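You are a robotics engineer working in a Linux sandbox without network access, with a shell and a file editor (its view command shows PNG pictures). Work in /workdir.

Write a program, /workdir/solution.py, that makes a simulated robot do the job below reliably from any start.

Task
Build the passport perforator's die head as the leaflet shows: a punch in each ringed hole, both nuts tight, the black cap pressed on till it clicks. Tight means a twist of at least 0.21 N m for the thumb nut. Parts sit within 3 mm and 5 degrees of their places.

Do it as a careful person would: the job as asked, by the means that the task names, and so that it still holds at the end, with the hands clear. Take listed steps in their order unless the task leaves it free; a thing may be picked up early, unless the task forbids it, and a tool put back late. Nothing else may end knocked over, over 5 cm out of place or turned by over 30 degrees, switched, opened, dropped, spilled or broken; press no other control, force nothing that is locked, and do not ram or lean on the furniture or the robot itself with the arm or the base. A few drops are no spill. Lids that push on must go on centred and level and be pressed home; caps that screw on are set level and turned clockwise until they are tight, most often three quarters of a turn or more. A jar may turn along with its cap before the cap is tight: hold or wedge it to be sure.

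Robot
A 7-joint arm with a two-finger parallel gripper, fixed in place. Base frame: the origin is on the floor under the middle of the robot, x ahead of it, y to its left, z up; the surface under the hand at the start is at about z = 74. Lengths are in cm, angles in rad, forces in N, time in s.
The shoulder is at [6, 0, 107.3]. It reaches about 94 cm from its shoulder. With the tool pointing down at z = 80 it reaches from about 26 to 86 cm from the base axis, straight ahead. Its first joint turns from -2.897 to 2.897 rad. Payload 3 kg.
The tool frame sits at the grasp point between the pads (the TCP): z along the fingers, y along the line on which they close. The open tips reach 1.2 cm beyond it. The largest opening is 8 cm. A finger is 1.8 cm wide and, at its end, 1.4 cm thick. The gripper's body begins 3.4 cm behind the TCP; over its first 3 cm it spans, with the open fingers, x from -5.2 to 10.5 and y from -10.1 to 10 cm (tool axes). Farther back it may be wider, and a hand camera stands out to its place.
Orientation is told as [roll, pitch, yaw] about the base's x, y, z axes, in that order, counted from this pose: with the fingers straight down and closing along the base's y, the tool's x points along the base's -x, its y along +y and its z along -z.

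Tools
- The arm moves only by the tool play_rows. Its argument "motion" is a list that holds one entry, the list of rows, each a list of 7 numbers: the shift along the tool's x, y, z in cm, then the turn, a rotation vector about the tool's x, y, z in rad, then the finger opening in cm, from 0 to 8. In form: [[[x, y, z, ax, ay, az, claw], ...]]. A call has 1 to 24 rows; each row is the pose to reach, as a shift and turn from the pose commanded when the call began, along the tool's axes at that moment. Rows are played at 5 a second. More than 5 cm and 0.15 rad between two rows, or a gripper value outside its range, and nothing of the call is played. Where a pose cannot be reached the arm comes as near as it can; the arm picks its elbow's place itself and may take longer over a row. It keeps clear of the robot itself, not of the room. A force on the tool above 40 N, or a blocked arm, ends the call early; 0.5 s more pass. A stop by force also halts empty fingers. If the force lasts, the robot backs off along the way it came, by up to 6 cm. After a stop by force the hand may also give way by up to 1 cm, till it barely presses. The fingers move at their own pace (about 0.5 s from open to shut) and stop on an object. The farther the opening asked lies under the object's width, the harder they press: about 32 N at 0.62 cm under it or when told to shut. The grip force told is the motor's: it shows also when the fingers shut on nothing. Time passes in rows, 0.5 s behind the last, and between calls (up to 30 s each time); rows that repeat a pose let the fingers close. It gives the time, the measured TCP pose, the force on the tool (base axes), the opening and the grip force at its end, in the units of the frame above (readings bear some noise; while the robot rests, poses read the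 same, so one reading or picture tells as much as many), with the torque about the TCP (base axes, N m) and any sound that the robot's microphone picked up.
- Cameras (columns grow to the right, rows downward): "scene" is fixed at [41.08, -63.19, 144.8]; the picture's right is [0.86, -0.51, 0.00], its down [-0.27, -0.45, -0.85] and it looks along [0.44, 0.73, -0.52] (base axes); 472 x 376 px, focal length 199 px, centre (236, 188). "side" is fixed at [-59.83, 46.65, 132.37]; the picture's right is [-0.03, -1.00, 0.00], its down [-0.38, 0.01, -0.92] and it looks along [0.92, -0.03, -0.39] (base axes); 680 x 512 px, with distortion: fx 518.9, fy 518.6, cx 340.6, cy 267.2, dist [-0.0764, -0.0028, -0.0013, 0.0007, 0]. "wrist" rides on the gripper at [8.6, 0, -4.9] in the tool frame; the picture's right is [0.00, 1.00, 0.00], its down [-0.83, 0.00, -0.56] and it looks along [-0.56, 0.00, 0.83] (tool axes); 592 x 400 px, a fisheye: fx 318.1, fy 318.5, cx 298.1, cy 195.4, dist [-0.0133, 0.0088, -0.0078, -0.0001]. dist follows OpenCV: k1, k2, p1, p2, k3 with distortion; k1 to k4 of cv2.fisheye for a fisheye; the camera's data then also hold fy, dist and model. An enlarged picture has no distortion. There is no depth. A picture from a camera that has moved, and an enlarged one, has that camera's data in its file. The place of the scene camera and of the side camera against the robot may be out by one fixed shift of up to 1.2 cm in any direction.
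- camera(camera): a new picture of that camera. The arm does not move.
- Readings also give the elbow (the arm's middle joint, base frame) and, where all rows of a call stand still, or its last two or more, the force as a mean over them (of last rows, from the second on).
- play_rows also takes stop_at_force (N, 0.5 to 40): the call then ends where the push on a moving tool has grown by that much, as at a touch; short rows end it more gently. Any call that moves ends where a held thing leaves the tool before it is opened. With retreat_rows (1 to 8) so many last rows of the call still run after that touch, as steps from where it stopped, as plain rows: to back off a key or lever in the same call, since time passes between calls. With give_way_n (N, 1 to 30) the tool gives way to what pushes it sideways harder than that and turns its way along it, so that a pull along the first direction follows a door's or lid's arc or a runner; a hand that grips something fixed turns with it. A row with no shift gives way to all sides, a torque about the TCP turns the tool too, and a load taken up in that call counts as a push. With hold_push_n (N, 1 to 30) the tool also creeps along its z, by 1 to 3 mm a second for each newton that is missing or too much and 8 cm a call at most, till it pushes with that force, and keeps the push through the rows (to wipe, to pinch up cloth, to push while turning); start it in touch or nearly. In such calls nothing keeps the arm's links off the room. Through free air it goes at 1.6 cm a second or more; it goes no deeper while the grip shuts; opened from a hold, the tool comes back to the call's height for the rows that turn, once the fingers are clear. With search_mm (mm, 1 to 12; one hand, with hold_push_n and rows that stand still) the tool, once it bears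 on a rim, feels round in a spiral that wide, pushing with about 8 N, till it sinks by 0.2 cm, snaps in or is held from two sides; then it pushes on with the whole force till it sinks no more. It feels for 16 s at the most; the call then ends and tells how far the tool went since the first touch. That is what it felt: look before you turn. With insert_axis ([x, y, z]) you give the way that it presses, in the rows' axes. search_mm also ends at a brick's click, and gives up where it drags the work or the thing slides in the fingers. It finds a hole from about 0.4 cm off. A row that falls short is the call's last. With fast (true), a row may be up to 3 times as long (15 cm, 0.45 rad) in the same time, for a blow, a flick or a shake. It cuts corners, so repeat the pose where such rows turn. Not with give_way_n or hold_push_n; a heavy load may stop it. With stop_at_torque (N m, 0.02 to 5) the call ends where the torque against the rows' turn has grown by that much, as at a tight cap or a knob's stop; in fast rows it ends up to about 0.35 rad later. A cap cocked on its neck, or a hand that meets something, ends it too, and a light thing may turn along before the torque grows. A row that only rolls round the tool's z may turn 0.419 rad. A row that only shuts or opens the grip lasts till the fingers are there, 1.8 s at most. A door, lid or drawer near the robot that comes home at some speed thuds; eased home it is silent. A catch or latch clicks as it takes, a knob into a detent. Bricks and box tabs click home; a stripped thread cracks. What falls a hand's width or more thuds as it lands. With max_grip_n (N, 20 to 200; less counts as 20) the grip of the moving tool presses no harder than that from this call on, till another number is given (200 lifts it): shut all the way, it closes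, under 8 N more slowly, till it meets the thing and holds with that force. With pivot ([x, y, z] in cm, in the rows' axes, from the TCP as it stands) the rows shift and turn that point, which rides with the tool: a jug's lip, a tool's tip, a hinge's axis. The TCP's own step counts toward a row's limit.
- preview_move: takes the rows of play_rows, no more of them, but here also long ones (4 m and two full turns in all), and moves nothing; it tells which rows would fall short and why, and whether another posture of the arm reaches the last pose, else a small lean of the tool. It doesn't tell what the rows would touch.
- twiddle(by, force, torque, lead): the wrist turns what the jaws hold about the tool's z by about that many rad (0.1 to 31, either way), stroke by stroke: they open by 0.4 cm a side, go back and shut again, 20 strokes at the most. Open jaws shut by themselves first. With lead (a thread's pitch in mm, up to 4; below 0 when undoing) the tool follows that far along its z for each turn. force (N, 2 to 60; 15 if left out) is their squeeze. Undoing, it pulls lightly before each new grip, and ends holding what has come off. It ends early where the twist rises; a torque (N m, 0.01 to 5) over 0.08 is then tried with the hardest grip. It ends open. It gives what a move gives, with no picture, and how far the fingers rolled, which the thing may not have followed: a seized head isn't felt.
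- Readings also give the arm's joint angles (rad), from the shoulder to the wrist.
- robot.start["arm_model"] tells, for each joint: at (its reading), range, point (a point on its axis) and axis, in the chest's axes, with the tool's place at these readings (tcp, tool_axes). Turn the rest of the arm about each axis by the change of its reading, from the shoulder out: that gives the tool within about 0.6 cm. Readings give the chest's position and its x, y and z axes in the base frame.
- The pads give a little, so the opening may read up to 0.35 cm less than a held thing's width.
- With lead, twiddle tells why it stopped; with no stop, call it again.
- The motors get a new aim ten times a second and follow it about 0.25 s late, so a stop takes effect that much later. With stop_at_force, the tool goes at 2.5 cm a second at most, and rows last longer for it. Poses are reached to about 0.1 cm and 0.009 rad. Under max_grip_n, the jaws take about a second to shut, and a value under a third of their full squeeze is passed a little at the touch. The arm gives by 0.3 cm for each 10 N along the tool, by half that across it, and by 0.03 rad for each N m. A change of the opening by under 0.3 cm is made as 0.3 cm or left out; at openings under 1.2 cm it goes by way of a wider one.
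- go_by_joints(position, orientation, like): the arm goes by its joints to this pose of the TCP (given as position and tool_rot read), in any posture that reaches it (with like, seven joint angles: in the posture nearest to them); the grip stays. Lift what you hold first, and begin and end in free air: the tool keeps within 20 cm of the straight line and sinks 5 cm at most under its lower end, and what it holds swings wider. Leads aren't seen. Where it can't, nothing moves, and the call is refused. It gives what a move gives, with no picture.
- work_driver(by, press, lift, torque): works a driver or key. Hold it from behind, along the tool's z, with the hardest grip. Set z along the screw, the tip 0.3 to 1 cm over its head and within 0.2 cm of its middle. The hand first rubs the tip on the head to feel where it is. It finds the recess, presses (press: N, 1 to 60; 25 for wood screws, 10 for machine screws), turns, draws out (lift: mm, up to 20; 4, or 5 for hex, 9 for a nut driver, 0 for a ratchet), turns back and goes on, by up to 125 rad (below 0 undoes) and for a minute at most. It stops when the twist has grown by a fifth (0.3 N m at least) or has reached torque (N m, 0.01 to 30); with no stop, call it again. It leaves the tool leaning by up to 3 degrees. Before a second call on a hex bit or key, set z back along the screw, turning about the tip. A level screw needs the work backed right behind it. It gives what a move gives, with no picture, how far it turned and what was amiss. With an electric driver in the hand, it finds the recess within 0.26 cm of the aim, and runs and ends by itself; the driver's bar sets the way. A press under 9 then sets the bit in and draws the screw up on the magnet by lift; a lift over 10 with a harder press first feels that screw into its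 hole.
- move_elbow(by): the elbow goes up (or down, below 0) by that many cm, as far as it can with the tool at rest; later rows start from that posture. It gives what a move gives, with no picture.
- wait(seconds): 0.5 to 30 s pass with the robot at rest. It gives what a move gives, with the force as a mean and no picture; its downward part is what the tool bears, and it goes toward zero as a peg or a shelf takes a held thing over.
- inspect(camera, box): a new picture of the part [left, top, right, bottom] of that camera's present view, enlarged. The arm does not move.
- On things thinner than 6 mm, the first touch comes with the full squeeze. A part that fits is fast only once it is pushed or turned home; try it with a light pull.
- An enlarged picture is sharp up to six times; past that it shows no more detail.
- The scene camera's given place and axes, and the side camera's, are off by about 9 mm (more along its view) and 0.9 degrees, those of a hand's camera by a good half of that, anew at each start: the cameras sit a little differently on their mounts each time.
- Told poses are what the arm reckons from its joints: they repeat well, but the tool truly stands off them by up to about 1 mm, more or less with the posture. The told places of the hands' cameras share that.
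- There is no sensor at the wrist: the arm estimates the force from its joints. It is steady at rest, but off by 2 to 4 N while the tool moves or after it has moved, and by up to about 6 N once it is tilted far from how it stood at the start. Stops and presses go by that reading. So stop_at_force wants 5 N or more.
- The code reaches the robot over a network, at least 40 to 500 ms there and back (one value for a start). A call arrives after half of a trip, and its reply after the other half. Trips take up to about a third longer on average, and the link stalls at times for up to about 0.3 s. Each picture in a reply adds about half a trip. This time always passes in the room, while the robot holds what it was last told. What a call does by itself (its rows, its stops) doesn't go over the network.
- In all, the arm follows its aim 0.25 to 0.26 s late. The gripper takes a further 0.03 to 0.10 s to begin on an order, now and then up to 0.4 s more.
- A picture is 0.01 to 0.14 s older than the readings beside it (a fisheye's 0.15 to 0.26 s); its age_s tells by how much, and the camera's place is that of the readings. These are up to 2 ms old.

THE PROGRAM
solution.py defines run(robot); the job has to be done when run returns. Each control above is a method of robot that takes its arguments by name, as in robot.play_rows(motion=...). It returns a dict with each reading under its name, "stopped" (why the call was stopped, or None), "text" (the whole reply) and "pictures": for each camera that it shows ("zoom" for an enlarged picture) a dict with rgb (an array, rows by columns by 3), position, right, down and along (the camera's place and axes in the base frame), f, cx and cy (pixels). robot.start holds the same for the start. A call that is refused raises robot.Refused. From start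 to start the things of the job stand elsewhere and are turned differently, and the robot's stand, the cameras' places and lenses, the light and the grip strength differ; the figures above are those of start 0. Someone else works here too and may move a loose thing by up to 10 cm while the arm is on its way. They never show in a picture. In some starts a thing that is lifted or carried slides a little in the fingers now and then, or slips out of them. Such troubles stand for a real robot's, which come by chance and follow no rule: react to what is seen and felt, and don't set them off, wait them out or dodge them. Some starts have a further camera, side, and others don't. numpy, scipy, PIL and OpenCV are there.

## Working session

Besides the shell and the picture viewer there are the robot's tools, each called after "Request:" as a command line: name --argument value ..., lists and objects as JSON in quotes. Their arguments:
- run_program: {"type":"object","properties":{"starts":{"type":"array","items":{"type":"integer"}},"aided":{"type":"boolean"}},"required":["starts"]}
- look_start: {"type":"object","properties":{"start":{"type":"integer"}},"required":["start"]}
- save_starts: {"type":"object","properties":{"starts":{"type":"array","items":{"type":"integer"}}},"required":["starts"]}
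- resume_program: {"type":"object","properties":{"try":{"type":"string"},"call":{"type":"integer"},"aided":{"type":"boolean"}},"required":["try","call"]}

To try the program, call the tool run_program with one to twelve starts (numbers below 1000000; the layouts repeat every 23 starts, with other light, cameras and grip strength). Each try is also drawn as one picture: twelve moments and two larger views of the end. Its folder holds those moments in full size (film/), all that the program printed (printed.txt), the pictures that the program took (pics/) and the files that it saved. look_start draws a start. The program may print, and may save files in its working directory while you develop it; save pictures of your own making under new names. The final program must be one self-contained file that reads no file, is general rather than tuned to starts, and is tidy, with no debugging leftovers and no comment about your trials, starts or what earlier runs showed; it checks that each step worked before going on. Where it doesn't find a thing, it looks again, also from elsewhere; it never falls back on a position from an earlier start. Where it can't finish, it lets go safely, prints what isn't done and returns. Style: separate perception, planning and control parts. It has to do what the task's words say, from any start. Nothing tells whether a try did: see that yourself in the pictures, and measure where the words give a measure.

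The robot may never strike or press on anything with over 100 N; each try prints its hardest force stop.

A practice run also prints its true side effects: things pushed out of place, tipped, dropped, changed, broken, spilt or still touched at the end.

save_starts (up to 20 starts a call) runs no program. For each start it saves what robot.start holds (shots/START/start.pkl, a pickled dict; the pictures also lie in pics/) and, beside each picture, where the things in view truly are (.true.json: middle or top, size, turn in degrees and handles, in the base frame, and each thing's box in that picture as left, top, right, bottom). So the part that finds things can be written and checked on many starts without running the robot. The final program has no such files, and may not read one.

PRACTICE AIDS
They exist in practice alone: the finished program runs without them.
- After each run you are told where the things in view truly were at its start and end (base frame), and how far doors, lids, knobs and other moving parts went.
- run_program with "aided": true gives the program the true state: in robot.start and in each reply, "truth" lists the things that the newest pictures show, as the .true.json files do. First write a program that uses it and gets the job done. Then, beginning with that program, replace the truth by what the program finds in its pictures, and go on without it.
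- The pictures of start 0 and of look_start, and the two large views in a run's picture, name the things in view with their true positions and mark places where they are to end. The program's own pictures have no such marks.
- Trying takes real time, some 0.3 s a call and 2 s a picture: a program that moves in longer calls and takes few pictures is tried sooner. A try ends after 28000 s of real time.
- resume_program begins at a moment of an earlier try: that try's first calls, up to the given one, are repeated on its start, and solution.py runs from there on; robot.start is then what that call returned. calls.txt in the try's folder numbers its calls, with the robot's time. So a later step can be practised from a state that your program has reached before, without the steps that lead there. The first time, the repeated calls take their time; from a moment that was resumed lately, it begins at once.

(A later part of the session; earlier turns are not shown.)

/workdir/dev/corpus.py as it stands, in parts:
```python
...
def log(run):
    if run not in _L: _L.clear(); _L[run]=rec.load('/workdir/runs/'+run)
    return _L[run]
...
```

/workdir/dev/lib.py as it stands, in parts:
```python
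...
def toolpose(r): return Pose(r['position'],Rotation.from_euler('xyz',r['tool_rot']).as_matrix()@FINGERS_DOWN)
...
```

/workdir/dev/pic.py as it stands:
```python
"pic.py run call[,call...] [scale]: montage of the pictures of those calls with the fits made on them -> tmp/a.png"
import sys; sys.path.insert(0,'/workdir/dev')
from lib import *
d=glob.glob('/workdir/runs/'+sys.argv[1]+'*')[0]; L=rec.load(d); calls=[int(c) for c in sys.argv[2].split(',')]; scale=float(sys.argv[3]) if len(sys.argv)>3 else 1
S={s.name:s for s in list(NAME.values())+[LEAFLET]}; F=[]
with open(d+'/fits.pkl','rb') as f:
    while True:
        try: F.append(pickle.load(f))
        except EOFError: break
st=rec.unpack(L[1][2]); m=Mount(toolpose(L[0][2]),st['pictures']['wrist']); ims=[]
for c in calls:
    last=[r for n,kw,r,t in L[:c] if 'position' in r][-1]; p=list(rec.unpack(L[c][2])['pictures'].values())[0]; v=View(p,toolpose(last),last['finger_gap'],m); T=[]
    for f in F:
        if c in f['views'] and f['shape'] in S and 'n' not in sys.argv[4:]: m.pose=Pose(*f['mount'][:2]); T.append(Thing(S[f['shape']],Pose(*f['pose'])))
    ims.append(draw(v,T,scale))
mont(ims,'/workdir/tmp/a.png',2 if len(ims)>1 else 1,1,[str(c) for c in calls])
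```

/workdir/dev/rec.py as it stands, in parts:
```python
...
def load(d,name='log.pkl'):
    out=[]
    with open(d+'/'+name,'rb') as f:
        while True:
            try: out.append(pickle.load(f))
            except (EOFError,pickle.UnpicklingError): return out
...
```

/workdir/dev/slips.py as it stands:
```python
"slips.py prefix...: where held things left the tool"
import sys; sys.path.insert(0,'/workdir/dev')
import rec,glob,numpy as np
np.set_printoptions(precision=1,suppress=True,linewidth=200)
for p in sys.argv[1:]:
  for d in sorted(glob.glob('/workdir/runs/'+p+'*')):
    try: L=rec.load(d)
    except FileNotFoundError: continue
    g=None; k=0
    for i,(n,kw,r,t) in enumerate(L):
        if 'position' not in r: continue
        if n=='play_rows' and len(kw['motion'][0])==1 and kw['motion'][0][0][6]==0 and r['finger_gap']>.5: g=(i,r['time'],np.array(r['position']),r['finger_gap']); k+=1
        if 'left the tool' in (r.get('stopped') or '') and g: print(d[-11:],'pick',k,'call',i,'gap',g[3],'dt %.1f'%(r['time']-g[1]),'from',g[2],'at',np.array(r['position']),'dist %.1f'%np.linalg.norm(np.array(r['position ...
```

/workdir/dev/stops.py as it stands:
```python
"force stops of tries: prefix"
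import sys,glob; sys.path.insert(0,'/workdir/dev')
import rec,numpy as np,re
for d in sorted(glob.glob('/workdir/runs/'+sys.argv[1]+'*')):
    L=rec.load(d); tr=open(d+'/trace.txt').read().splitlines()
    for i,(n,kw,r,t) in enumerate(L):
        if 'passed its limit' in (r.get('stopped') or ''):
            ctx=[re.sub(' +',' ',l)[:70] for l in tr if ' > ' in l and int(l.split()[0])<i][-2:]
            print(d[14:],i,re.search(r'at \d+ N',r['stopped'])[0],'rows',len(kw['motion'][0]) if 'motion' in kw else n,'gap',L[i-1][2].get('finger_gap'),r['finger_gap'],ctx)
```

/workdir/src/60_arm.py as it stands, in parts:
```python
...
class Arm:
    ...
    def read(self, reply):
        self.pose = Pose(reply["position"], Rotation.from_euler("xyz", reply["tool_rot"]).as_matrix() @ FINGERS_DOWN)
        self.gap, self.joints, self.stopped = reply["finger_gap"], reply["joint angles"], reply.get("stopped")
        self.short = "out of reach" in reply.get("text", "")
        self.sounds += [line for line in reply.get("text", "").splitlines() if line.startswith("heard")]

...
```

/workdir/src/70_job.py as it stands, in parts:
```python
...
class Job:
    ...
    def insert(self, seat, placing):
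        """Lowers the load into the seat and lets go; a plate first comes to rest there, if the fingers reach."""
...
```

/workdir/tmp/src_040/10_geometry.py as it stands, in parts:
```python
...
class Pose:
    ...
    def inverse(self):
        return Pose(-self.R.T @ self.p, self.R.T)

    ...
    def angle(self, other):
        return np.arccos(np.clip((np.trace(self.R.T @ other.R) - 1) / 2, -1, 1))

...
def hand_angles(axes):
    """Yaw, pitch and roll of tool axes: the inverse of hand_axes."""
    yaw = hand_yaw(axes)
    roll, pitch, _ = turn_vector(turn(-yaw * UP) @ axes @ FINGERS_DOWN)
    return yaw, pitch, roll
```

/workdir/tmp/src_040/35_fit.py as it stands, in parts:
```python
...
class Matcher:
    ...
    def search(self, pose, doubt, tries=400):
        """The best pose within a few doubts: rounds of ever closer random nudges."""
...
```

Request:
run_program --starts '[69,0,2,4,16,9,12]' --aided true

```text
start 69: the program ran to its end; ended at 537 s after 285 calls; force stops 0; side effects: none; picture: runs/042_start69/film.png
truly, at the start (base frame, cm): die shoe middle [41.6, 42.2, 78.5], turned 136.0 degrees; die plate middle [33.6, 30.8, 74.3], turned -66.0 degrees; punch holder middle [18.3, 58.4, 75.5], turned 86.0 degrees; backing plate middle [25.2, 81.6, 75.9], turned -8.0 degrees; die punch middle [65.2, 18.5, 75.9], turned 161.0 degrees; die punch middle [49.4, 53.2, 75.9], turned -46.0 degrees; die punch middle [58.1, 48.2, 75.9], turned 131.0 degrees; die punch middle [69.1, 17.6, 75.9], turned 11.0 degrees; die punch middle [49.4, 25.3, 75.9], turned 96.0 degrees; die punch middle [46.3, 18.9, 75.9], turned 146.0 degrees; die punch middle [82.4, 34.1, 75.9], turned 5.0 degrees; die punch middle [57.0, 42.2, 75.9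], turned -122.0 degrees; urethane spring middle [28.5, 50.4, 75.2], turned -178.0 degrees; urethane spring middle [53.9, 36.6, 75.2], turned 28.0 degrees; thumb nut middle [80.7, 28.9, 74.7], turned -3.0 degrees; thumb nut middle [59.2, 23.8, 74.7], turned 130.0 degrees
truly, at the end (base frame, cm): die shoe middle [41.6, 42.2, 78.5], turned 136.0 degrees; die plate middle [41.6, 42.2, 76.1], turned -45.0 degrees; punch holder middle [41.6, 42.2, 79.4], turned -45.0 degrees; backing plate middle [41.5, 42.2, 81.7], turned -44.0 degrees; die punch middle [43.1, 40.8, 79.0], turned 171.0 degrees; die punch middle [40.1, 43.7, 79.0], turned -175.0 degrees; die punch middle [39.9, 46.5, 79.0], turned 6.0 degrees; die punch middle [42.9, 43.5, 79.0], turned 152.0 degrees; die punch middle [43.2, 37.9, 79.0], turned 28.0 degrees; die punch middle [45.8, 40.5, 79.0], turned -56.0 degrees; die punch middle [37.3, 43.9, 79.0], turned 67.0 degrees; die punch middle [40.3, 40.9, 79.0], turned 106.0 degrees; urethane spring middle [36.5, 47.2, 77.6], turned 179.0 degrees; urethane spring middle [46.5, 37.3, 77.6], turned 23.0 degrees; thumb nut middle [80.7, 28.9, 74.7], turned -3.0 degrees; thumb nut middle [59.2, 23.8, 74.7], turned 130.0 degrees
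Stopped: dev stop. Not done: seat a thumb nut (2x), run down a thumb nut (2x), tighten a thumb nut (2x), seat a cap (1x), press the cap home (1x).
calls 285 sim 536 real 829 cpu 106 drops 0 MB 208

start 0: the program ran to its end; ended at 341 s after 131 calls; force stops 0; side effects: none; picture: runs/042_start0/film.png
truly, at the start (base frame, cm): die shoe middle [41.6, 42.2, 78.5], turned 136.0 degrees; die plate middle [33.6, 30.8, 74.3], turned -66.0 degrees; punch holder middle [18.3, 58.4, 75.5], turned 86.0 degrees; backing plate middle [25.2, 81.6, 75.9], turned -8.0 degrees; die punch middle [65.2, 18.5, 75.9], turned 161.0 degrees; die punch middle [49.4, 53.2, 75.9], turned -46.0 degrees; die punch middle [58.1, 48.2, 75.9], turned 131.0 degrees; die punch middle [69.1, 17.6, 75.9], turned 11.0 degrees; die punch middle [49.4, 25.3, 75.9], turned 96.0 degrees; die punch middle [46.3, 18.9, 75.9], turned 146.0 degrees; die punch middle [82.4, 34.1, 75.9], turned 5.0 degrees; die punch middle [57.0, 42.2, 75.9], turned -122.0 degrees; urethane spring middle [28.5, 50.4, 75.2], turned -178.0 degrees; urethane spring middle [53.9, 36.6, 75.2], turned 28.0 degrees; thumb nut middle [80.7, 28.9, 74.7], turned -3.0 degrees; thumb nut middle [59.2, 23.8, 74.7], turned 130.0 degrees
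truly, at the end (base frame, cm): die shoe middle [41.6, 42.2, 78.5], turned 136.0 degrees; die plate middle [41.7, 42.2, 76.1], turned -44.0 degrees; punch holder middle [18.3, 58.4, 75.5], turned 86.0 degrees; backing plate middle [25.2, 81.6, 75.9], turned -8.0 degrees; die punch middle [65.2, 18.5, 75.9], turned 161.0 degrees; die punch middle [49.4, 53.2, 75.9], turned -46.0 degrees; die punch middle [58.1, 48.2, 75.9], turned 131.0 degrees; die punch middle [68.1, 17.6, 74.5], turned 54.0 degrees; die punch middle [49.4, 25.3, 75.9], turned 96.0 degrees; die punch middle [46.3, 18.9, 75.9], turned 146.0 degrees; die punch middle [82.4, 34.1, 75.9], turned 5.0 degrees; die punch middle [57.0, 42.2, 75.9], turned -122.0 degrees; urethane spring middle [28.5, 50.4, 75.2], turned -178.0 degrees; urethane spring middle [53.9, 36.6, 75.2], turned 28.0 degrees; thumb nut middle [94.4, 33.9, 74.7], turned 8.0 degrees; thumb nut middle [59.2, 23.8, 74.7], turned 130.0 degrees
Stopped: dev stop. Not done: seat a spring (2x), seat a punch holder (1x), seat a punch (8x), seat a backing plate (1x), seat a thumb nut (2x), run down a thumb nut (2x), tighten a thumb nut (2x), seat a cap (1x), press the cap home (1x).
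calls 131 sim 341 real 514 cpu 91 drops 0 MB 216

start 2: the program ran to its end; ended at 335 s after 154 calls; force stops 1, the hardest at 40 N; side effects: none; picture: runs/042_start2/film.png
truly, at the start (base frame, cm): die shoe middle [49.7, 37.4, 78.5], turned -148.0 degrees; die plate middle [20.8, 47.3, 75.1], turned 93.0 degrees; punch holder middle [28.5, 57.5, 75.9], turned -37.0 degrees; backing plate middle [33.7, 64.6, 76.2], turned -37.0 degrees; die punch middle [75.8, 7.2, 75.9], turned -135.0 degrees; die punch middle [49.2, 53.8, 75.9], turned -109.0 degrees; die punch middle [41.3, 43.8, 75.9], turned -17.0 degrees; die punch middle [40.1, 21.2, 75.9], turned -48.0 degrees; die punch middle [78.4, 10.0, 75.9], turned 118.0 degrees; die punch middle [68.9, 33.6, 75.9], turned 27.0 degrees; die punch middle [52.8, 26.2, 75.9], turned -167.0 degrees; die punch middle [61.4, 21.6, 75.9], turned -57.0 degrees; urethane spring middle [58.2, 18.6, 75.2], turned 159.0 degrees; urethane spring middle [52.2, 14.0, 75.2], turned 127.0 degrees; thumb nut middle [58.5, 32.7, 74.7], turned 180.0 degrees; thumb nut middle [65.4, 14.9, 74.7], turned 119.0 degrees
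truly, at the end (base frame, cm): die shoe middle [49.7, 37.4, 78.5], turned -148.0 degrees; die plate middle [49.7, 37.4, 76.1], turned 32.0 degrees; punch holder middle [49.8, 37.4, 79.4], turned -148.0 degrees; backing plate middle [33.7, 64.6, 76.2], turned -37.0 degrees; die punch middle [75.8, 7.2, 75.9], turned -135.0 degrees; die punch middle [49.2, 53.8, 75.9], turned -109.0 degrees; die punch middle [41.3, 43.8, 75.9], turned -17.0 degrees; die punch middle [40.1, 21.2, 75.9], turned -48.0 degrees; die punch middle [78.4, 10.0, 75.9], turned 118.0 degrees; die punch middle [68.9, 33.6, 75.9], turned 27.0 degrees; die punch middle [52.8, 26.2, 75.9], turned -167.0 degrees; die punch middle [61.4, 21.6, 75.9], turned -57.0 degrees; urethane spring middle [43.8, 33.7, 77.6], turned -178.0 degrees; urethane spring middle [55.6, 41.1, 77.6], turned 150.0 degrees; thumb nut middle [58.5, 32.7, 74.7], turned 180.0 degrees; thumb nut middle [65.4, 14.9, 74.7], turned 119.0 degrees
Stopped: dev stop. Not done: seat a punch (8x), seat a backing plate (1x), seat a thumb nut (2x), run down a thumb nut (2x), tighten a thumb nut (2x), seat a cap (1x), press the cap home (1x).
calls 154 sim 335 real 521 cpu 85 drops 0 MB 215

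start 4: the program ran to its end; ended at 302 s after 149 calls; force stops 1, the hardest at 40 N; side effects: none; picture: runs/042_start4/film.png
truly, at the start (base frame, cm): die shoe middle [46.4, 43.6, 78.5], turned 132.0 degrees; die plate middle [37.4, 31.6, 74.3], turned -94.0 degrees; punch holder middle [25.0, 58.4, 75.9], turned -69.0 degrees; backing plate middle [34.8, 66.5, 76.2], turned -49.0 degrees; die punch middle [28.9, 39.8, 75.9], turned -110.0 degrees; die punch middle [82.9, 18.5, 75.9], turned -69.0 degrees; die punch middle [81.6, 25.4, 75.9], turned -25.0 degrees; die punch middle [71.0, 20.3, 75.9], turned -31.0 degrees; die punch middle [55.5, 28.5, 75.9], turned 171.0 degrees; die punch middle [62.4, 46.0, 75.9], turned -141.0 degrees; die punch middle [74.0, 23.7, 75.9], turned -95.0 degrees; urethane spring middle [52.8, 52.1, 75.2], turned 154.0 degrees; urethane spring middle [54.3, 48.1, 75.2], turned -136.0 degrees; thumb nut middle [56.1, 22.3, 74.7], turned 130.0 degrees; thumb nut middle [53.0, 11.0, 74.7], turned 82.0 degrees; strike cap middle [49.4, 16.6, 74.9], turned 28.0 degrees
truly, at the end (base frame, cm): die shoe middle [46.4, 43.6, 78.5], turned 132.0 degrees; die plate middle [72.8, 37.9, 74.3], turned -33.0 degrees; punch holder middle [25.0, 58.4, 75.9], turned -69.0 degrees; backing plate middle [34.8, 66.5, 76.2], turned -49.0 degrees; die punch middle [28.9, 39.8, 75.9], turned -110.0 degrees; die punch middle [82.9, 18.5, 75.9], turned -69.0 degrees; die punch middle [81.6, 25.4, 75.9], turned -25.0 degrees; die punch middle [47.2, 63.5, 75.9], turned 113.0 degrees; die punch middle [71.0, 20.3, 75.9], turned -31.0 degrees; die punch middle [55.5, 28.5, 75.9], turned 171.0 degrees; die punch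 middle [62.4, 46.0, 75.9], turned -141.0 degrees; die punch middle [74.0, 23.7, 75.9], turned -95.0 degrees; urethane spring middle [52.8, 52.1, 75.2], turned 154.0 degrees; urethane spring middle [54.3, 48.1, 75.2], turned -136.0 degrees; thumb nut middle [56.1, 22.3, 74.7], turned 130.0 degrees; thumb nut middle [53.0, 11.0, 74.7], turned 82.0 degrees
Stopped: the die plate can't be grasped. Not done: seat a die plate (1x), seat a spring (2x), seat a punch holder (1x), seat a punch (8x), seat a backing plate (1x), seat a thumb nut (2x), run down a thumb nut (2x), tighten a thumb nut (2x), seat a cap (1x), press the cap home (1x).
calls 149 sim 302 real 441 cpu 81 drops 0 MB 215

start 16: the program ran to its end; ended at 330 s after 141 calls; force stops 0; side effects: none; picture: runs/042_start16/film.png
truly, at the start (base frame, cm): die shoe middle [38.3, 42.4, 78.5], turned -32.0 degrees; die plate middle [16.6, 47.0, 74.3], turned 128.0 degrees; punch holder middle [32.6, 25.8, 74.5], turned 123.0 degrees; backing plate middle [28.6, 77.1, 76.0], turned 10.0 degrees; die punch middle [29.0, 55.1, 75.9], turned -177.0 degrees; die punch middle [74.8, 37.2, 75.9], turned -158.0 degrees; die punch middle [55.9, 38.1, 75.9], turned 158.0 degrees; die punch middle [52.9, 9.3, 75.9], turned -58.0 degrees; die punch middle [48.3, 32.1, 75.9], turned 62.0 degrees; die punch middle [75.7, 15.3, 75.9], turned 133.0 degrees; die punch middle [56.9, 13.0, 75.9], turned 149.0 degrees; die punch middle [61.1, 15.1, 75.9], turned -63.0 degrees; urethane spring middle [26.9, 38.1, 75.2], turned 175.0 degrees; urethane spring middle [40.2, 17.5, 75.2], turned -51.0 degrees; thumb nut middle [49.9, 24.7, 74.7], turned 169.0 degrees; thumb nut middle [50.1, 17.9,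 74.7], turned 133.0 degrees
truly, at the end (base frame, cm): die shoe middle [38.3, 42.4, 78.5], turned -32.0 degrees; die plate middle [38.4, 42.4, 76.1], turned 148.0 degrees; punch holder middle [38.4, 42.4, 79.4], turned 147.0 degrees; backing plate middle [28.6, 77.1, 76.0], turned 10.0 degrees; die punch middle [29.0, 55.1, 75.9], turned -177.0 degrees; die punch middle [74.8, 37.2, 75.9], turned -158.0 degrees; die punch middle [55.9, 38.1, 75.9], turned 158.0 degrees; die punch middle [52.9, 9.3, 75.9], turned -58.0 degrees; die punch middle [48.3, 32.1, 75.9], turned 62.0 degrees; die punch middle [56.9, 13.0, 75.9], turned 149.0 degrees; die punch middle [61.1, 15.1, 75.9], turned -63.0 degrees; urethane spring middle [44.3, 38.7, 77.6], turned 162.0 degrees; urethane spring middle [32.4, 46.2, 77.6], turned -13.0 degrees; thumb nut middle [49.9, 24.7, 74.7], turned 169.0 degrees; thumb nut middle [50.1, 17.9, 74.7], turned 133.0 degrees; strike cap middle [48.4, 52.4, 74.9], turned 8.0 degrees
Stopped: dev stop. Not done: seat a punch (8x), seat a backing plate (1x), seat a thumb nut (2x), run down a thumb nut (2x), tighten a thumb nut (2x), seat a cap (1x), press the cap home (1x).
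calls 141 sim 330 real 606 cpu 136 drops 0 MB 208

start 9: the program ran to its end; ended at 449 s after 180 calls; force stops 3, the hardest at 40 N; side effects: none; picture: runs/042_start9/film.png
truly, at the start (base frame, cm): die shoe middle [52.6, 59.0, 78.5], turned -45.0 degrees; die plate middle [29.7, 81.7, 75.3], turned 126.0 degrees; punch holder middle [41.4, 54.1, 74.5], turned 129.0 degrees; backing plate middle [19.9, 63.3, 74.8], turned 135.0 degrees; die punch middle [34.4, 45.3, 75.9], turned 167.0 degrees; die punch middle [44.9, 33.4, 75.9], turned -180.0 degrees; die punch middle [62.9, 49.8, 75.9], turned -179.0 degrees; die punch middle [48.1, 35.5, 75.9], turned -176.0 degrees; die punch middle [60.0, 18.7, 75.9], turned -117.0 degrees; die punch middle [77.7, 24.8, 75.9], turned 121.0 degrees; die punch middle [56.2, 24.8, 75.9], turned 125.0 degrees; die punch middle [52.7, 31.6, 75.9], turned 38.0 degrees; urethane spring middle [73.8, 49.0, 75.2], turned -163.0 degrees; urethane spring middle [56.6, 35.7, 75.2], turned 6.0 degrees; thumb nut middle [60.8, 42.6, 74.7], turned -155.0 degrees; thumb nut middle [82.5, 26.0, 74.7], turned 153.0 degrees
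truly, at the end (base frame, cm): die shoe middle [52.6, 59.0, 78.5], turned -45.0 degrees; die plate middle [66.3, 22.1, 74.3], turned -70.0 degrees; punch holder middle [41.4, 54.1, 74.5], turned 129.0 degrees; backing plate middle [19.9, 63.3, 74.8], turned 135.0 degrees; die punch middle [34.4, 45.3, 75.9], turned 167.0 degrees; die punch middle [44.9, 33.4, 75.9], turned -180.0 degrees; die punch middle [62.9, 49.8, 75.9], turned -179.0 degrees; die punch middle [48.1, 35.5, 75.9], turned -176.0 degrees; die punch middle [60.0, 18.7, 75.9], turned -117.0 degrees; die punch middle [77.7, 24.8, 75.9], turned 121.0 degrees; die punch middle [56.2, 24.8, 75.9], turned 125.0 degrees; die punch middle [52.7, 31.6, 75.9], turned 38.0 degrees; urethane spring middle [73.8, 49.0, 75.2], turned -163.0 degrees; urethane spring middle [56.6, 35.7, 75.2], turned 6.0 degrees; thumb nut middle [60.4, 35.2, 74.7], turned -133.0 degrees; thumb nut middle [82.5, 26.0, 74.7], turned 153.0 degrees
Stopped: the fingers didn't get down round the die plate. Not done: seat a die plate (1x), seat a spring (2x), seat a punch holder (1x), seat a punch (8x), seat a backing plate (1x), seat a thumb nut (2x), run down a thumb nut (2x), tighten a thumb nut (2x), seat a cap (1x), press the cap home (1x).
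calls 180 sim 449 real 639 cpu 152 drops 0 MB 217

start 12: the program ran to its end; ended at 1061 s after 430 calls; force stops 0; side effects: none; picture: runs/042_start12/film.png
truly, at the start (base frame, cm): die shoe middle [39.7, 45.7, 78.5], turned -61.0 degrees; die plate middle [1.6, 59.6, 75.3], turned -177.0 degrees; punch holder middle [10.1, 69.4, 75.9], turned -55.0 degrees; backing plate middle [15.3, 84.2, 75.6], turned -156.0 degrees; die punch middle [25.7, 26.5, 75.9], turned -68.0 degrees; die punch middle [70.4, 37.0, 75.9], turned 76.0 degrees; die punch middle [74.4, 29.5, 75.9], turned 140.0 degrees; die punch middle [18.3, 34.9, 75.9], turned 84.0 degrees; die punch middle [30.0, 37.7, 75.9], turned 152.0 degrees; die punch middle [37.2, 31.1, 75.9], turned -73.0 degrees; die punch middle [22.3, 24.9, 75.9], turned 144.0 degrees; die punch middle [29.4, 28.3, 75.9], turned 106.0 degrees; urethane spring middle [31.9, 22.7, 75.2], turned 9.0 degrees; urethane spring middle [42.8, 30.6, 75.2], turned 161.0 degrees; thumb nut middle [62.1, 33.8, 74.7], turned -60.0 degrees; thumb nut middle [47.0, 14.7, 74.7], turned 75.0 degrees
truly, at the end (base frame, cm): die shoe middle [39.7, 45.7, 78.5], turned -61.0 degrees; die plate middle [39.7, 45.6, 76.1], turned 119.0 degrees; punch holder middle [39.6, 45.7, 79.4], turned -61.0 degrees; backing plate middle [15.3, 84.3, 75.6], turned -156.0 degrees; die punch middle [38.1, 44.9, 79.0], turned 57.0 degrees; die punch middle [40.1, 41.2, 79.0], turned -178.0 degrees; die punch middle [43.3, 42.9, 79.0], turned -33.0 degrees; die punch middle [41.4, 52.3, 74.5], turned 26.0 degrees; die punch middle [40.7, 43.9, 79.0], turned 164.0 degrees; die punch middle [41.3, 46.6, 79.0], turned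 -152.0 degrees; die punch middle [38.7, 47.5, 79.0], turned 38.0 degrees; die punch middle [42.4, 54.6, 74.5], turned -70.0 degrees; urethane spring middle [36.3, 51.8, 77.6], turned 25.0 degrees; urethane spring middle [43.1, 39.6, 77.6], turned 170.0 degrees; thumb nut middle [61.9, 33.8, 74.7], turned -64.0 degrees; thumb nut middle [47.0, 14.7, 74.7], turned 75.0 degrees
Stopped: the punch can't be grasped. Not done: seat a punch (2x), seat a backing plate (1x), seat a thumb nut (2x), run down a thumb nut (2x), tighten a thumb nut (2x), seat a cap (1x), press the cap home (1x).
calls 430 sim 1061 real 1375 cpu 280 drops 0 MB 252
```

```bash
cd /workdir && grep -v "fit \|chk \|went\|stack \|load \|> look_round\|swung" runs/042_start9/trace.txt | sed -n '2,60p' | cut -c1-175 | sed 's/  */ /g'; python dev/stops.py 042 | cut -c1-220
```

```text
 39 43.8 > fill die plate[0. 0. 1.8]
 39 43.8 > pick die plate@[30. 81.56 75.06]T0.12 .
 39 43.8 > pick die plate@[30. 81.56 75.06]T0.12 .
 42 83.5 > take die plate@[29.91 81.56 75.01]T0.12 w5.6 [30.64 80.49 76.81]/[ 2.2 -0.48 -0.02]
 44 89.7 feel e [-0.06 -0.07 -0.11] 
 45 91.3 fingers 0.0 5.58
 46 93.8 feel e [-0.03 -0.01 -0.05] 
 47 95.1 > sight die plate[0. 0. 1.8]
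 47 95.1 = None grip [-0.25 0.01 2.2 ]/[-0. 0.6 -0. ]
 47 95.1 > set_aside .
 49 101.3 MISHAP the die plate slipped out of the fingers
 49 101.3 > recover None
 50 102.5 fingers 1.0 1.0
 61 125.0 revised: gone thumb nut@[60.9 42.46 74. ] | new die plate@[64.99 39.61 75.16]T0.46 err [ 0.06 -0.15 -0.07] thumb nut@[60.51 35.11 74. ] err [ 0.11 -0.09 0.0
 61 125.0 > fill die plate[0. 0. 1.8]
 61 125.0 > pick die plate@[64.99 39.61 75.16]T0.46 .
 61 125.0 > pick die plate@[64.99 39.61 75.16]T0.46 .
 64 153.1 > take die plate@[64.96 39.58 75.25]T0.46 w5.6 [63.66 42.28 75.43]/[ 1.99 0.15 -0. ]
 66 160.8 feel e [-0.05 0.03 -0.02] 
 67 162.6 fingers 0.0 2.95
 67 162.6 MISHAP the fingers didn't shut on the die plate
 67 162.6 > recover [64.84 39.53 75.52]
 68 164.1 fingers 3.95 3.98
 77 183.7 revised: gone | new die plate@[64.95 39.43 76.67]T1.57 err [ 0.13 -0.15 -0.13] | missing []
 77 183.7 > fill die plate[0. 0. 1.8]
 77 183.7 > pick die plate@[64.95 39.43 76.67]T1.57 .
 77 183.7 > pick die plate@[64.95 39.43 76.67]T1.57 .
 79 216.9 > take die plate@[64.94 39.44 77.14]T1.58 w0.6 [65.22 39.62 79.23]/[-1.15 -0.02 -0.01]
 81 227.7 feel e [-0.01 -0.04 0.01] 
 82 228.8 fingers 0.0 0.6
 83 231.3 feel e [-0.03 0. 0.01] 
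 84 232.7 > sight die plate[0. 0. 1.8]
 84 232.7 = None grip [ 0.03 -0.3 2.11]/[-1.57 0. 0. ]
 84 232.7 > set_aside .
 89 248.5 feel e [-0.01 -0.01 0.15] 
 89 248.5 > release 6.00
 90 249.4 fingers 1.6 1.6
 91 250.9 > pick die plate@[68.03 22.59 74. ] .
 93 254.1 > take die plate@[67.97 22.58 73.99] w5.6 [68.32 21.64 75.32]/[1.92 0. 0. ]
 95 260.7 feel e [0.03 0.05 0.55] stopped in row 15: the force on the tool changed b
 97 263.5 feel e [ 0.02 -0.04 0.55] stopped in row 5: the force on the tool changed by
 97 263.5 MISHAP the fingers didn't get down round the die plate
 97 263.5 > recover [67.97 22.58 74.29]
 106 283.0 revised: gone | new | missing []
 106 283.0 > fill die plate[0. 0. 1.8]
 106 283.0 > pick die plate@[68.01 22.6 73.96] .
 108 288.4 > take die plate@[67.98 22.67 74.02] w5.6 [67.63 23.61 75.35]/[-1.22 -0. 0. ]
 110 294.6 feel e [-0.01 0.05 0.58] stopped in row 16: the force on the tool changed b
 112 297.4 feel e [0.08 0. 0.57] stopped in row 5: the force on the tool changed by
 112 297.4 MISHAP the fingers didn't get down round the die plate
 112 297.4 > recover [67.98 22.67 74.32]
 121 314.6 revised: gone | new | missing []
 121 314.6 > fill die plate[0. 0. 1.8]
 121 314.6 > pick die plate@[68. 22.59 74. ] .
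 127 331.8 > take die plate@[67.98 22.66 74. ] w5.6 [68.15 22.19 75.44]/[-1.22 -0. 0.01]
 129 338.2 feel e [ 0.01 -0.02 0.48] stopped in row 15: the force on the tool changed b
 131 341.4 feel e [ 0.05 -0.02 0.44] stopped in row 5: the force on the tool changed by
 131 341.4 MISHAP the fingers didn't get down round the die plate
 131 341.4 > recover [67.98 22.66 74.3 ]
042_start2 59 at 40 N rows 24 gap 0.0 0.0 [' 52 109.9 > release 6.00', ' 58 132.9 > wipe [13.72 4.05 0. ] 14']
042_start4 55 at 40 N rows 24 gap 0.0 0.0 [' 49 106.9 > release 6.00', ' 54 122.2 > wipe [12.54 6.88 0. ] 14']
042_start9 67 at 40 N rows 1 gap 6.6 2.95 [' 61 125.0 > pick die plate@[64.99 39.61 75.16]T0.46 .', ' 64 153.1 > take die plate@[64.96 39.58 75.25]T0.46 w5.6 [63.66 42.28 ']
042_start9 176 at 40 N rows 16 gap 6.6 6.6 [' 172 429.1 > pick die plate@[67.98 22.57 73.96] .', ' 174 436.2 > take die plate@[67.97 22.57 73.98] w5.6 [68.32 21.63 75.4']
042_start9 178 at 40 N rows 5 gap 6.6 6.6 [' 172 429.1 > pick die plate@[67.98 22.57 73.96] .', ' 174 436.2 > take die plate@[67.97 22.57 73.98] w5.6 [68.32 21.63 75.4']
```

```bash
cd /workdir && python - <<'E'
import sys; sys.path.insert(0,'/workdir/dev')
from corpus import *
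L=log('042_start9'); last=None
for c in range(60,len(L)):
    for x in L[c][2].get('truth') or []:
        if x['name']=='die plate' and (x['centre'],x.get('tilt'))!=last: last=(x['centre'],x.get('tilt')); print(c,L[c][0],{k:v for k,v in x.items() if k in('centre','tilt','turn_deg','yaw','turned')})
E
grep -n "fit die plate" runs/042_start9/trace.txt | cut -c1-130 | sed 's/  */ /g' | tail -12; python dev/pic.py 042_start9 92,100 1.0 2
```

```text
60 play_rows {'centre': [64.8, 39.7, 75.5], 'yaw': 114.0, 'tilt': 27}
67 play_rows {'centre': [65.1, 39.7, 76.8], 'yaw': 114.0, 'tilt': 90}
82 play_rows {'centre': [65.1, 39.7, 76.8], 'yaw': 114.0, 'tilt': 89}
83 play_rows {'centre': [65.1, 39.7, 79.6], 'yaw': 114.0, 'tilt': 89}
84 play_rows {'centre': [65.1, 39.7, 82.8], 'yaw': 114.0, 'tilt': 89}
86 play_rows {'centre': [68.2, 23.9, 83.0], 'yaw': -83.0, 'tilt': 69}
87 play_rows {'centre': [68.2, 22.8, 82.5], 'yaw': -70.0, 'tilt': 67}
89 play_rows {'centre': [68.2, 22.8, 76.7], 'yaw': -70.0, 'tilt': 67}
90 play_rows {'centre': [67.9, 22.7, 76.6], 'yaw': -70.0, 'tilt': 61}
91 play_rows {'centre': [66.2, 22.1, 74.3], 'yaw': -70.0, 'tilt': 0}
110 play_rows {'centre': [66.3, 22.1, 74.3], 'yaw': -70.0, 'tilt': 0}
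131 play_rows {'centre': [66.2, 22.1, 74.3], 'yaw': -70.0, 'tilt': 0}
176 play_rows {'centre': [66.3, 22.1, 74.3], 'yaw': -70.0, 'tilt': 0}
97: 93 254.1 fit die plate 0.43 d [-0.06 -0.01 -0.01] [-0. 0. 0.] err [ 1.77 0.48 -0.01]
114: 106 283.0 fit die plate 0.33 d [ 0.04 0.02 -0.03] [ 0. -0. -0.] err [ 1.81 0.5 -0.04]
122: 108 288.4 fit die plate 0.38 d [-0.03 0.07 0.06] [-0. -0. -0.] err [1.78 0.57 0.02]
139: 121 314.6 fit die plate 0.31 d [ 0.02 -0.08 -0.02] [ 0.01 -0.01 0. ] err [ 1.7 0.48 -0. ]
149: 123 321.6 fit die plate 0.40 d [ 0. -0.05 0.06] [-0.01 0.01 -0. ] err [1.71 0.44 0.06]
155: 127 331.8 fit die plate 0.36 d [-0.02 0.12 -0.06] [ 0. -0.01 -0. ] err [ 1.68 0.56 -0. ]
173: 141 360.6 fit die plate 0.31 d [ 0.02 -0.08 0. ] [ 0.01 -0. 0. ] err [ 1.8 0.47 -0. ]
183: 143 367.2 fit die plate 0.40 d [0.03 0. 0.06] [-0. 0. -0.] err [1.83 0.48 0.06]
201: 157 397.0 fit die plate 0.32 d [-0.03 0.01 -0.08] [ 0.01 -0.01 -0. ] err [ 1.79 0.49 -0.03]
209: 159 402.4 fit die plate 0.38 d [0. 0.05 0.04] [-0.01 0.01 0. ] err [1.8 0.54 0.02]
226: 172 429.1 fit die plate 0.32 d [-0.02 -0.07 -0.05] [-0. 0.02 -0. ] err [ 1.78 0.47 -0.04]
236: 174 436.2 fit die plate 0.42 d [-0. -0. 0.02] [ 0. -0.01 -0. ] err [ 1.77 0.47 -0.02]Traceback (most recent call last):
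  File "/workdir/dev/pic.py", line 12, in <module>
    last=[r for n,kw,r,t in L[:c] if 'position' in r][-1]; p=list(rec.unpack(L[c][2])['pictures'].values())[0]; v=View(p,toolpose(last),last['finger_gap'],m); T=[]
                                                             ~~~~~~~~~~~~~~~~~~~~~~~~~~~~~~~~~~~~~~~~~~~~~~^^^
IndexError: list index out of range
```

View /workdir/tmp/a.png

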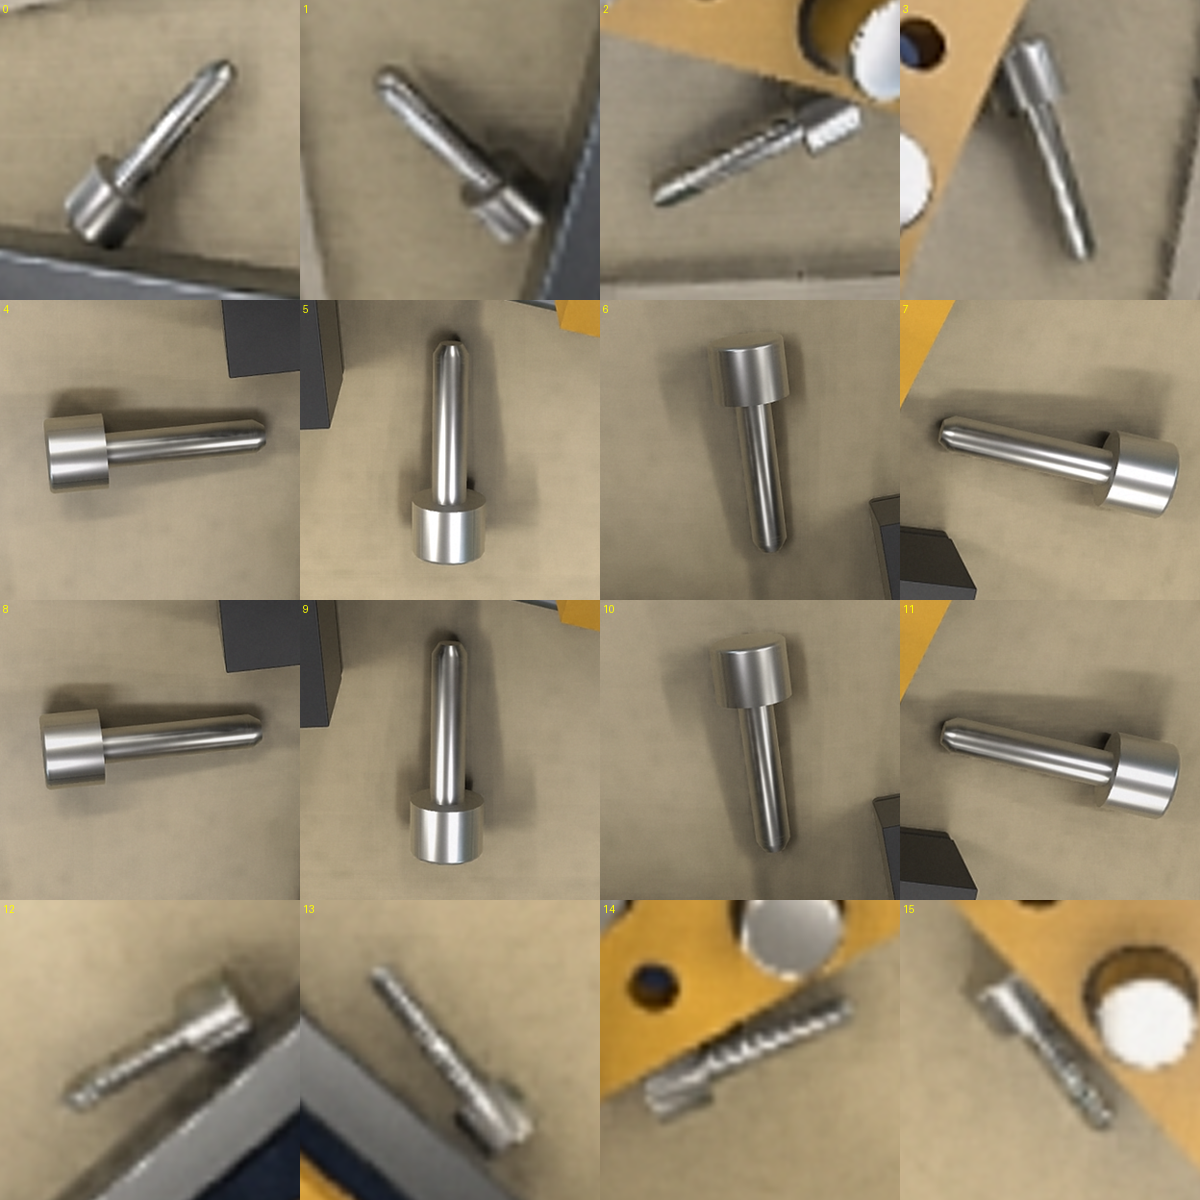

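```bash
cd /workdir && cat > tmp/t1.py <<'E'
"truth of one thing beside the hand: run name a b"
import sys; sys.path.insert(0,'/workdir/dev')
from corpus import *
run,name,a,b=sys.argv[1:5]; L=log(run)
for c in range(int(a),int(b)+1):
    r=L[c][2]
    for x in r.get('truth') or []:
        if x['name']==name and 'position' in r: T=toolpose(r); print(c,L[c][0][:5],'t%.1f'%r['time'],x['centre'],x['yaw'],x['tilt'],'in tool',T.inverse()(x['centre']).round(2),'pitch %.2f'%hand_angles(T.R)[1],'gap',r['finger_gap'],r['finger_force'],(r.get('stopped') or '')[:40])
E
python tmp/t1.py 042_start9 "die plate" 43 49; python dev/slips.py 0 2>/dev/null | grep -v "gap 1\.[12]\|gap 2\.[67]\|gap 1\.[89]" | cut -c1-130 | tail -22
```

```text
43 play_ t85.6 [29.7, 81.7, 75.3] 126.0 7 in tool [2.18 0.14 7.18] pitch -0.49 gap 6.6 0.1 
44 play_ t89.7 [29.7, 81.7, 75.3] 126.0 7 in tool [-0.76 -0.01  1.91] pitch -0.48 gap 6.6 0.1 
45 play_ t91.3 [29.7, 81.7, 75.3] 126.0 7 in tool [-0.6   0.09  2.05] pitch -0.48 gap 5.58 28.0 
46 play_ t93.8 [29.9, 81.4, 77.6] 125.0 23 in tool [-0.13  0.07  2.27] pitch -0.48 gap 5.6 28.2 
47 play_ t95.1 [30.1, 81.2, 80.4] 125.0 37 in tool [0.3  0.06 2.54] pitch -0.48 gap 5.6 28.8 
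49 play_ t101.3 [64.8, 39.7, 75.5] 114.0 27 in tool [ 4.06 -0.5  12.08] pitch -0.58 gap 0.0 18.7 stopped in row 19: the held thing left t
020_start15 pick 1 call 48 gap 5.58 dt 4.8 from [20.2 41.3 75.5] at [51.8 37.1 87.8] dist 34.1
023_start21 pick 2 call 76 gap 5.58 dt 4.9 from [11.2 44.5 75.4] at [34.8 50.7 88. ] dist 27.5
024_start10 pick 14 call 266 gap 3.69 dt 1.3 from [64.6 15.2 75.5] at [64.6 15.3 81.4] dist 5.9
030_start32 pick 1 call 44 gap 5.59 dt 1.7 from [30.5 80.6 76.6] at [30.6 80.6 82.9] dist 6.2
035_start32 pick 5 call 123 gap 5.59 dt 1.6 from [42.  53.4 75.3] at [42.1 53.3 81.3] dist 6.1
036_start51 pick 1 call 45 gap 5.59 dt 2.7 from [27.5 36.9 75.4] at [27.6 36.8 88.1] dist 12.7
/039_start3 pick 1 call 46 gap 5.59 dt 7.6 from [19.4 58.4 76.7] at [36.1 38.  86. ] dist 28.0
/040_start1 pick 5 call 103 gap 5.6 dt 5.7 from [12.6 71.2 77.4] at [18.5 64.5 86.5] dist 12.7
/040_start6 pick 1 call 47 gap 5.56 dt 5.0 from [10.2 64.2 75.6] at [11.  63.6 85.4] dist 9.9
/040_start6 pick 2 call 67 gap 5.56 dt 5.4 from [10.6 65.5 75.6] at [14.4 62.9 85.6] dist 11.1
042_start12 pick 4 call 103 gap 5.59 dt 4.2 from [10.1 69.4 76.8] at [10.1 69.5 82.8] dist 6.1
/042_start9 pick 1 call 49 gap 5.58 dt 10.0 from [30.6 80.5 76.8] at [65.6 36.5 87.8] dist 57.3
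```

```bash
cd /workdir && cat > tmp/g2.py <<'E'
"pivot of plates in flat grasps against offset, pitch and bite"
import sys,re; sys.path.insert(0,'/workdir/dev')
from corpus import *
rows=[]
for f in sorted(glob.glob('runs/0[3-9]*/trace.txt')):
    run=f.split('/')[1]; Ls=open(f).read().splitlines(); ev=[]
    for i,l in enumerate(Ls):
        m=re.search(r'^ *(\d+).*> take (die plate|punch holder|backing plate)@\[(.*?)\](T[\d.]+)? w5.6',l)
        if m: ev.append((int(m[1]),m[2]))
    if not ev: continue
    L=log(run)
    if not L[5][2].get('truth') and not L[0][2].get('truth'): continue
    for n,name in ev:
        def tr(c): return next((x for x in L[c][2].get('truth') or [] if x['name']==name),None)
        c=next((c for c in range(n+1,min(n+8,len(L))) if L[c][0]=='play_rows' and L[c][2]['finger_force']>10),None)
        if c is None or not tr(c) or not 5.3<L[c][2]['finger_gap']<5.8: continue
        T=toolpose(L[c][2]); x=tr(c); a=np.radians(x['yaw']); off=(T.p-x['centre'])[:2]@[np.cos(a),np.sin(a)]; p0=T.inverse()(x['centre']); worst=0; lost=0
        for d in range(c+1,min(c+7,len(L))):
            r=L[d][2]
            if 'position' not in r: continue
            if r['finger_gap']<5: lost=1; break
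            if r['finger_force']<10: break
            if tr(d) and T.angle(toolpose(r))<.1 or (tr(d) and abs(hand_angles(T.R)[1]-hand_angles(toolpose(r).R)[1])<.03): worst=max(worst,abs(tr(d)['tilt']-x['tilt']))
        rows.append((name[:4],abs(off),abs(hand_angles(T.R)[1]),x['tilt'],L[c][2]['finger_force'],worst,lost,run,c,p0[2]))
pickle.dump(rows,open('tmp/g2.pkl','wb'))
E
export OMP_NUM_THREADS=1; timeout 550 python tmp/g2.py; python - <<'E'
import pickle,numpy as np
R=pickle.load(open('/workdir/tmp/g2.pkl','rb')); print(len(R))
for r in sorted(R,key=lambda r:(r[0],r[1])):
    if r[1]>.8 or r[5]>3 or r[6]: print('%s off %.1f pitch %.2f tilt %d F %d pivot %d lost %d %s z%.2f'%(*r[:7],r[7][:3]+'_'+r[7][9:],r[9]))
for n in ('die ','punc','back'): print(n,'small offsets:',sum(r[0]==n and r[1]<=.8 for r in R),'pitched',sum(r[0]==n and r[1]<=.8 and r[2]>.35 for r in R))
E
```

```text
Traceback (most recent call last):
  File "/workdir/tmp/g2.py", line 11, in <module>
    L=log(run)
  File "/workdir/dev/corpus.py", line 5, in log
    if run not in _L: _L.clear(); _L[run]=rec.load('/workdir/runs/'+run)
                                          ~~~~~~~~^^^^^^^^^^^^^^^^^^^^^^
  File "/workdir/dev/rec.py", line 12, in load
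    with open(d+'/'+name,'rb') as f:
         ~~~~^^^^^^^^^^^^^^^^^
FileNotFoundError: [Errno 2] No such file or directory: '/workdir/runs/030_start33/log.pkl'
Traceback (most recent call last):
  File "<stdin>", line 2, in <module>
FileNotFoundError: [Errno 2] No such file or directory: '/workdir/tmp/g2.pkl'
```

```bash
cd /workdir && sed -i 's/    if not ev: continue/    if not ev or not glob.glob(f[:-9]+"log.pkl"): continue/' tmp/g2.py; export OMP_NUM_THREADS=1; timeout 550 python tmp/g2.py; cat > tmp/g3.py <<'E'
import pickle,numpy as np
R=pickle.load(open('/workdir/tmp/g2.pkl','rb')); print(len(R))
for r in sorted(R,key=lambda r:(r[0],r[1])):
    if r[1]>.8 or r[5]>3 or r[6]: print('%s off %.1f p %.2f tilt %d F %d pivot %d lost %d %s'%(*r[:7],r[7][:3]+'_'+r[7][9:]))
for n in ('die ','punc','back'): print(n,'small offsets:',sum(r[0]==n and r[1]<=.8 for r in R),'pitched',sum(r[0]==n and r[1]<=.8 and r[2]>.35 for r in R))
E
python tmp/g3.py
```

```text
125
back off 1.4 p 0.13 tilt 8 F 45 pivot 1 lost 0 040_100
back off 1.5 p 0.14 tilt 8 F 44 pivot 0 lost 0 039_8
back off 1.6 p 0.42 tilt 12 F 45 pivot 11 lost 0 040_6
back off 2.0 p 0.00 tilt 0 F 21 pivot 25 lost 0 039_1
back off 4.4 p 0.00 tilt 0 F 42 pivot 2 lost 0 035_32
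die  off 0.1 p 0.00 tilt 0 F 31 pivot 9 lost 0 042_0
die  off 0.1 p 0.00 tilt 17 F 21 pivot 17 lost 0 039_1
die  off 0.2 p 0.01 tilt 16 F 20 pivot 16 lost 0 040_1
die  off 0.4 p 0.00 tilt 19 F 43 pivot 19 lost 0 039_8
die  off 0.4 p 0.00 tilt 18 F 45 pivot 6 lost 0 040_100
die  off 0.6 p 0.06 tilt 17 F 43 pivot 0 lost 1 039_3
die  off 0.9 p 0.30 tilt 0 F 32 pivot 1 lost 0 042_0
die  off 0.9 p 0.00 tilt 0 F 41 pivot 0 lost 0 039_5
die  off 1.0 p 0.00 tilt 0 F 41 pivot 0 lost 0 031_5
die  off 1.0 p 0.00 tilt 0 F 40 pivot 0 lost 0 042_16
die  off 1.0 p 0.00 tilt 0 F 43 pivot 0 lost 0 035_32
die  off 1.0 p 0.00 tilt 0 F 30 pivot 0 lost 0 033_34
die  off 1.0 p 0.01 tilt 0 F 27 pivot 0 lost 0 032_42
die  off 1.0 p 0.03 tilt 16 F 42 pivot 0 lost 0 039_36
die  off 1.0 p 0.01 tilt 0 F 31 pivot 1 lost 0 042_0
die  off 1.0 p 0.04 tilt 15 F 43 pivot 0 lost 0 033_36
die  off 1.0 p 0.04 tilt 16 F 37 pivot 15 lost 0 031_13
die  off 1.0 p 0.00 tilt 0 F 34 pivot 1 lost 0 040_101
die  off 1.0 p 0.00 tilt 17 F 21 pivot 17 lost 0 031_1
die  off 1.0 p 0.00 tilt 0 F 21 pivot 1 lost 0 042_69
die  off 1.1 p 0.00 tilt 0 F 29 pivot 1 lost 0 031_34
die  off 1.1 p 0.00 tilt 15 F 39 pivot 15 lost 0 032_45
die  off 1.1 p 0.00 tilt 0 F 45 pivot 0 lost 0 040_100
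die  off 1.1 p 0.00 tilt 0 F 27 pivot 0 lost 0 040_103
die  off 1.1 p 0.00 tilt 0 F 40 pivot 0 lost 0 032_46
die  off 1.1 p 0.00 tilt 0 F 43 pivot 0 lost 0 035_11
die  off 1.1 p 0.00 tilt 0 F 30 pivot 1 lost 0 035_34
die  off 1.2 p 0.05 tilt 9 F 22 pivot 0 lost 0 040_17
die  off 1.2 p 0.05 tilt 9 F 22 pivot 0 lost 0 039_17
die  off 1.2 p 0.05 tilt 9 F 26 pivot 1 lost 0 032_40
die  off 1.3 p 0.07 tilt 9 F 41 pivot 0 lost 0 042_12
die  off 1.3 p 0.48 tilt 7 F 42 pivot 0 lost 0 035_32
die  off 1.3 p 0.48 tilt 7 F 33 pivot 22 lost 0 040_101
die  off 1.3 p 0.07 tilt 9 F 41 pivot 1 lost 0 040_12
die  off 1.4 p 0.01 tilt 3 F 32 pivot 3 lost 0 040_102
die  off 1.4 p 0.01 tilt 3 F 32 pivot 0 lost 0 040_102
die  off 1.4 p 0.09 tilt 6 F 34 pivot 0 lost 0 042_2
die  off 1.5 p 0.01 tilt 15 F 44 pivot 0 lost 1 040_6
die  off 1.5 p 0.00 tilt 15 F 45 pivot 0 lost 1 040_6
die  off 1.5 p 0.48 tilt 7 F 28 pivot 30 lost 1 042_9
die  off 1.5 p 0.04 tilt 16 F 36 pivot 0 lost 0 033_13
die  off 1.5 p 0.04 tilt 16 F 36 pivot 0 lost 0 035_13
die  off 1.5 p 0.02 tilt 2 F 24 pivot 2 lost 0 039_18
die  off 1.5 p 0.06 tilt 17 F 44 pivot 0 lost 0 032_49
die  off 1.5 p 0.00 tilt 15 F 45 pivot 15 lost 0 039_6
die  off 1.5 p 0.07 tilt 9 F 23 pivot 0 lost 0 040_104
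die  off 1.5 p 0.06 tilt 17 F 44 pivot 1 lost 0 040_3
die  off 1.9 p 0.66 tilt 5 F 34 pivot 2 lost 0 040_101
die  off 1.9 p 0.01 tilt 0 F 39 pivot 1 lost 0 035_43
die  off 2.0 p 0.01 tilt 0 F 39 pivot 1 lost 0 033_43
die  off 2.0 p 0.00 tilt 0 F 25 pivot 0 lost 0 035_20
die  off 2.0 p 0.02 tilt 2 F 20 pivot 2 lost 0 032_41
die  off 2.1 p 0.04 tilt 16 F 43 pivot 1 lost 0 035_36
die  off 2.1 p 0.00 tilt 0 F 26 pivot 0 lost 0 039_20
die  off 2.1 p 0.10 tilt 13 F 45 pivot 0 lost 0 040_6
die  off 2.1 p 0.11 tilt 8 F 38 pivot 1 lost 0 035_14
die  off 2.4 p 0.08 tilt 9 F 41 pivot 1 lost 0 039_12
die  off 2.5 p 0.07 tilt 6 F 42 pivot 0 lost 0 032_48
die  off 2.6 p 0.07 tilt 6 F 33 pivot 0 lost 0 031_2
punc off 0.0 p 0.00 tilt 0 F 21 pivot 0 lost 1 040_1
punc off 0.0 p 0.01 tilt 0 F 41 pivot 0 lost 1 042_12
punc off 0.6 p 0.00 tilt 12 F 21 pivot 12 lost 0 042_69
punc off 0.9 p 0.00 tilt 0 F 42 pivot 0 lost 1 035_32
punc off 0.9 p 0.00 tilt 12 F 40 pivot 12 lost 0 032_46
punc off 1.0 p 0.00 tilt 0 F 33 pivot 0 lost 0 042_2
punc off 1.0 p 0.00 tilt 0 F 34 pivot 0 lost 0 040_101
punc off 1.1 p 0.00 tilt 0 F 43 pivot 0 lost 0 035_32
punc off 1.5 p 0.30 tilt 0 F 44 pivot 1 lost 0 040_3
punc off 1.9 p 0.30 tilt 0 F 41 pivot 0 lost 0 031_5
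punc off 1.9 p 0.30 tilt 0 F 40 pivot 0 lost 0 039_5
punc off 2.0 p 0.00 tilt 0 F 42 pivot 0 lost 0 039_36
punc off 2.0 p 0.00 tilt 0 F 43 pivot 1 lost 0 033_36
punc off 2.1 p 0.00 tilt 0 F 36 pivot 0 lost 0 031_13
punc off 2.1 p 0.00 tilt 0 F 36 pivot 1 lost 0 033_13
punc off 2.1 p 0.00 tilt 0 F 44 pivot 0 lost 0 039_6
punc off 2.6 p 0.01 tilt 0 F 43 pivot 1 lost 0 035_36
punc off 3.0 p 0.15 tilt 0 F 43 pivot 0 lost 0 032_49
punc off 3.5 p 0.00 tilt 0 F 21 pivot 14 lost 0 039_1
punc off 3.5 p 0.00 tilt 0 F 20 pivot 3 lost 0 031_1
punc off 5.0 p 0.60 tilt 0 F 40 pivot 9 lost 0 042_16
die  small offsets: 7 pitched 0
punc small offsets: 36 pitched 0
back small offsets: 6 pitched 0
```

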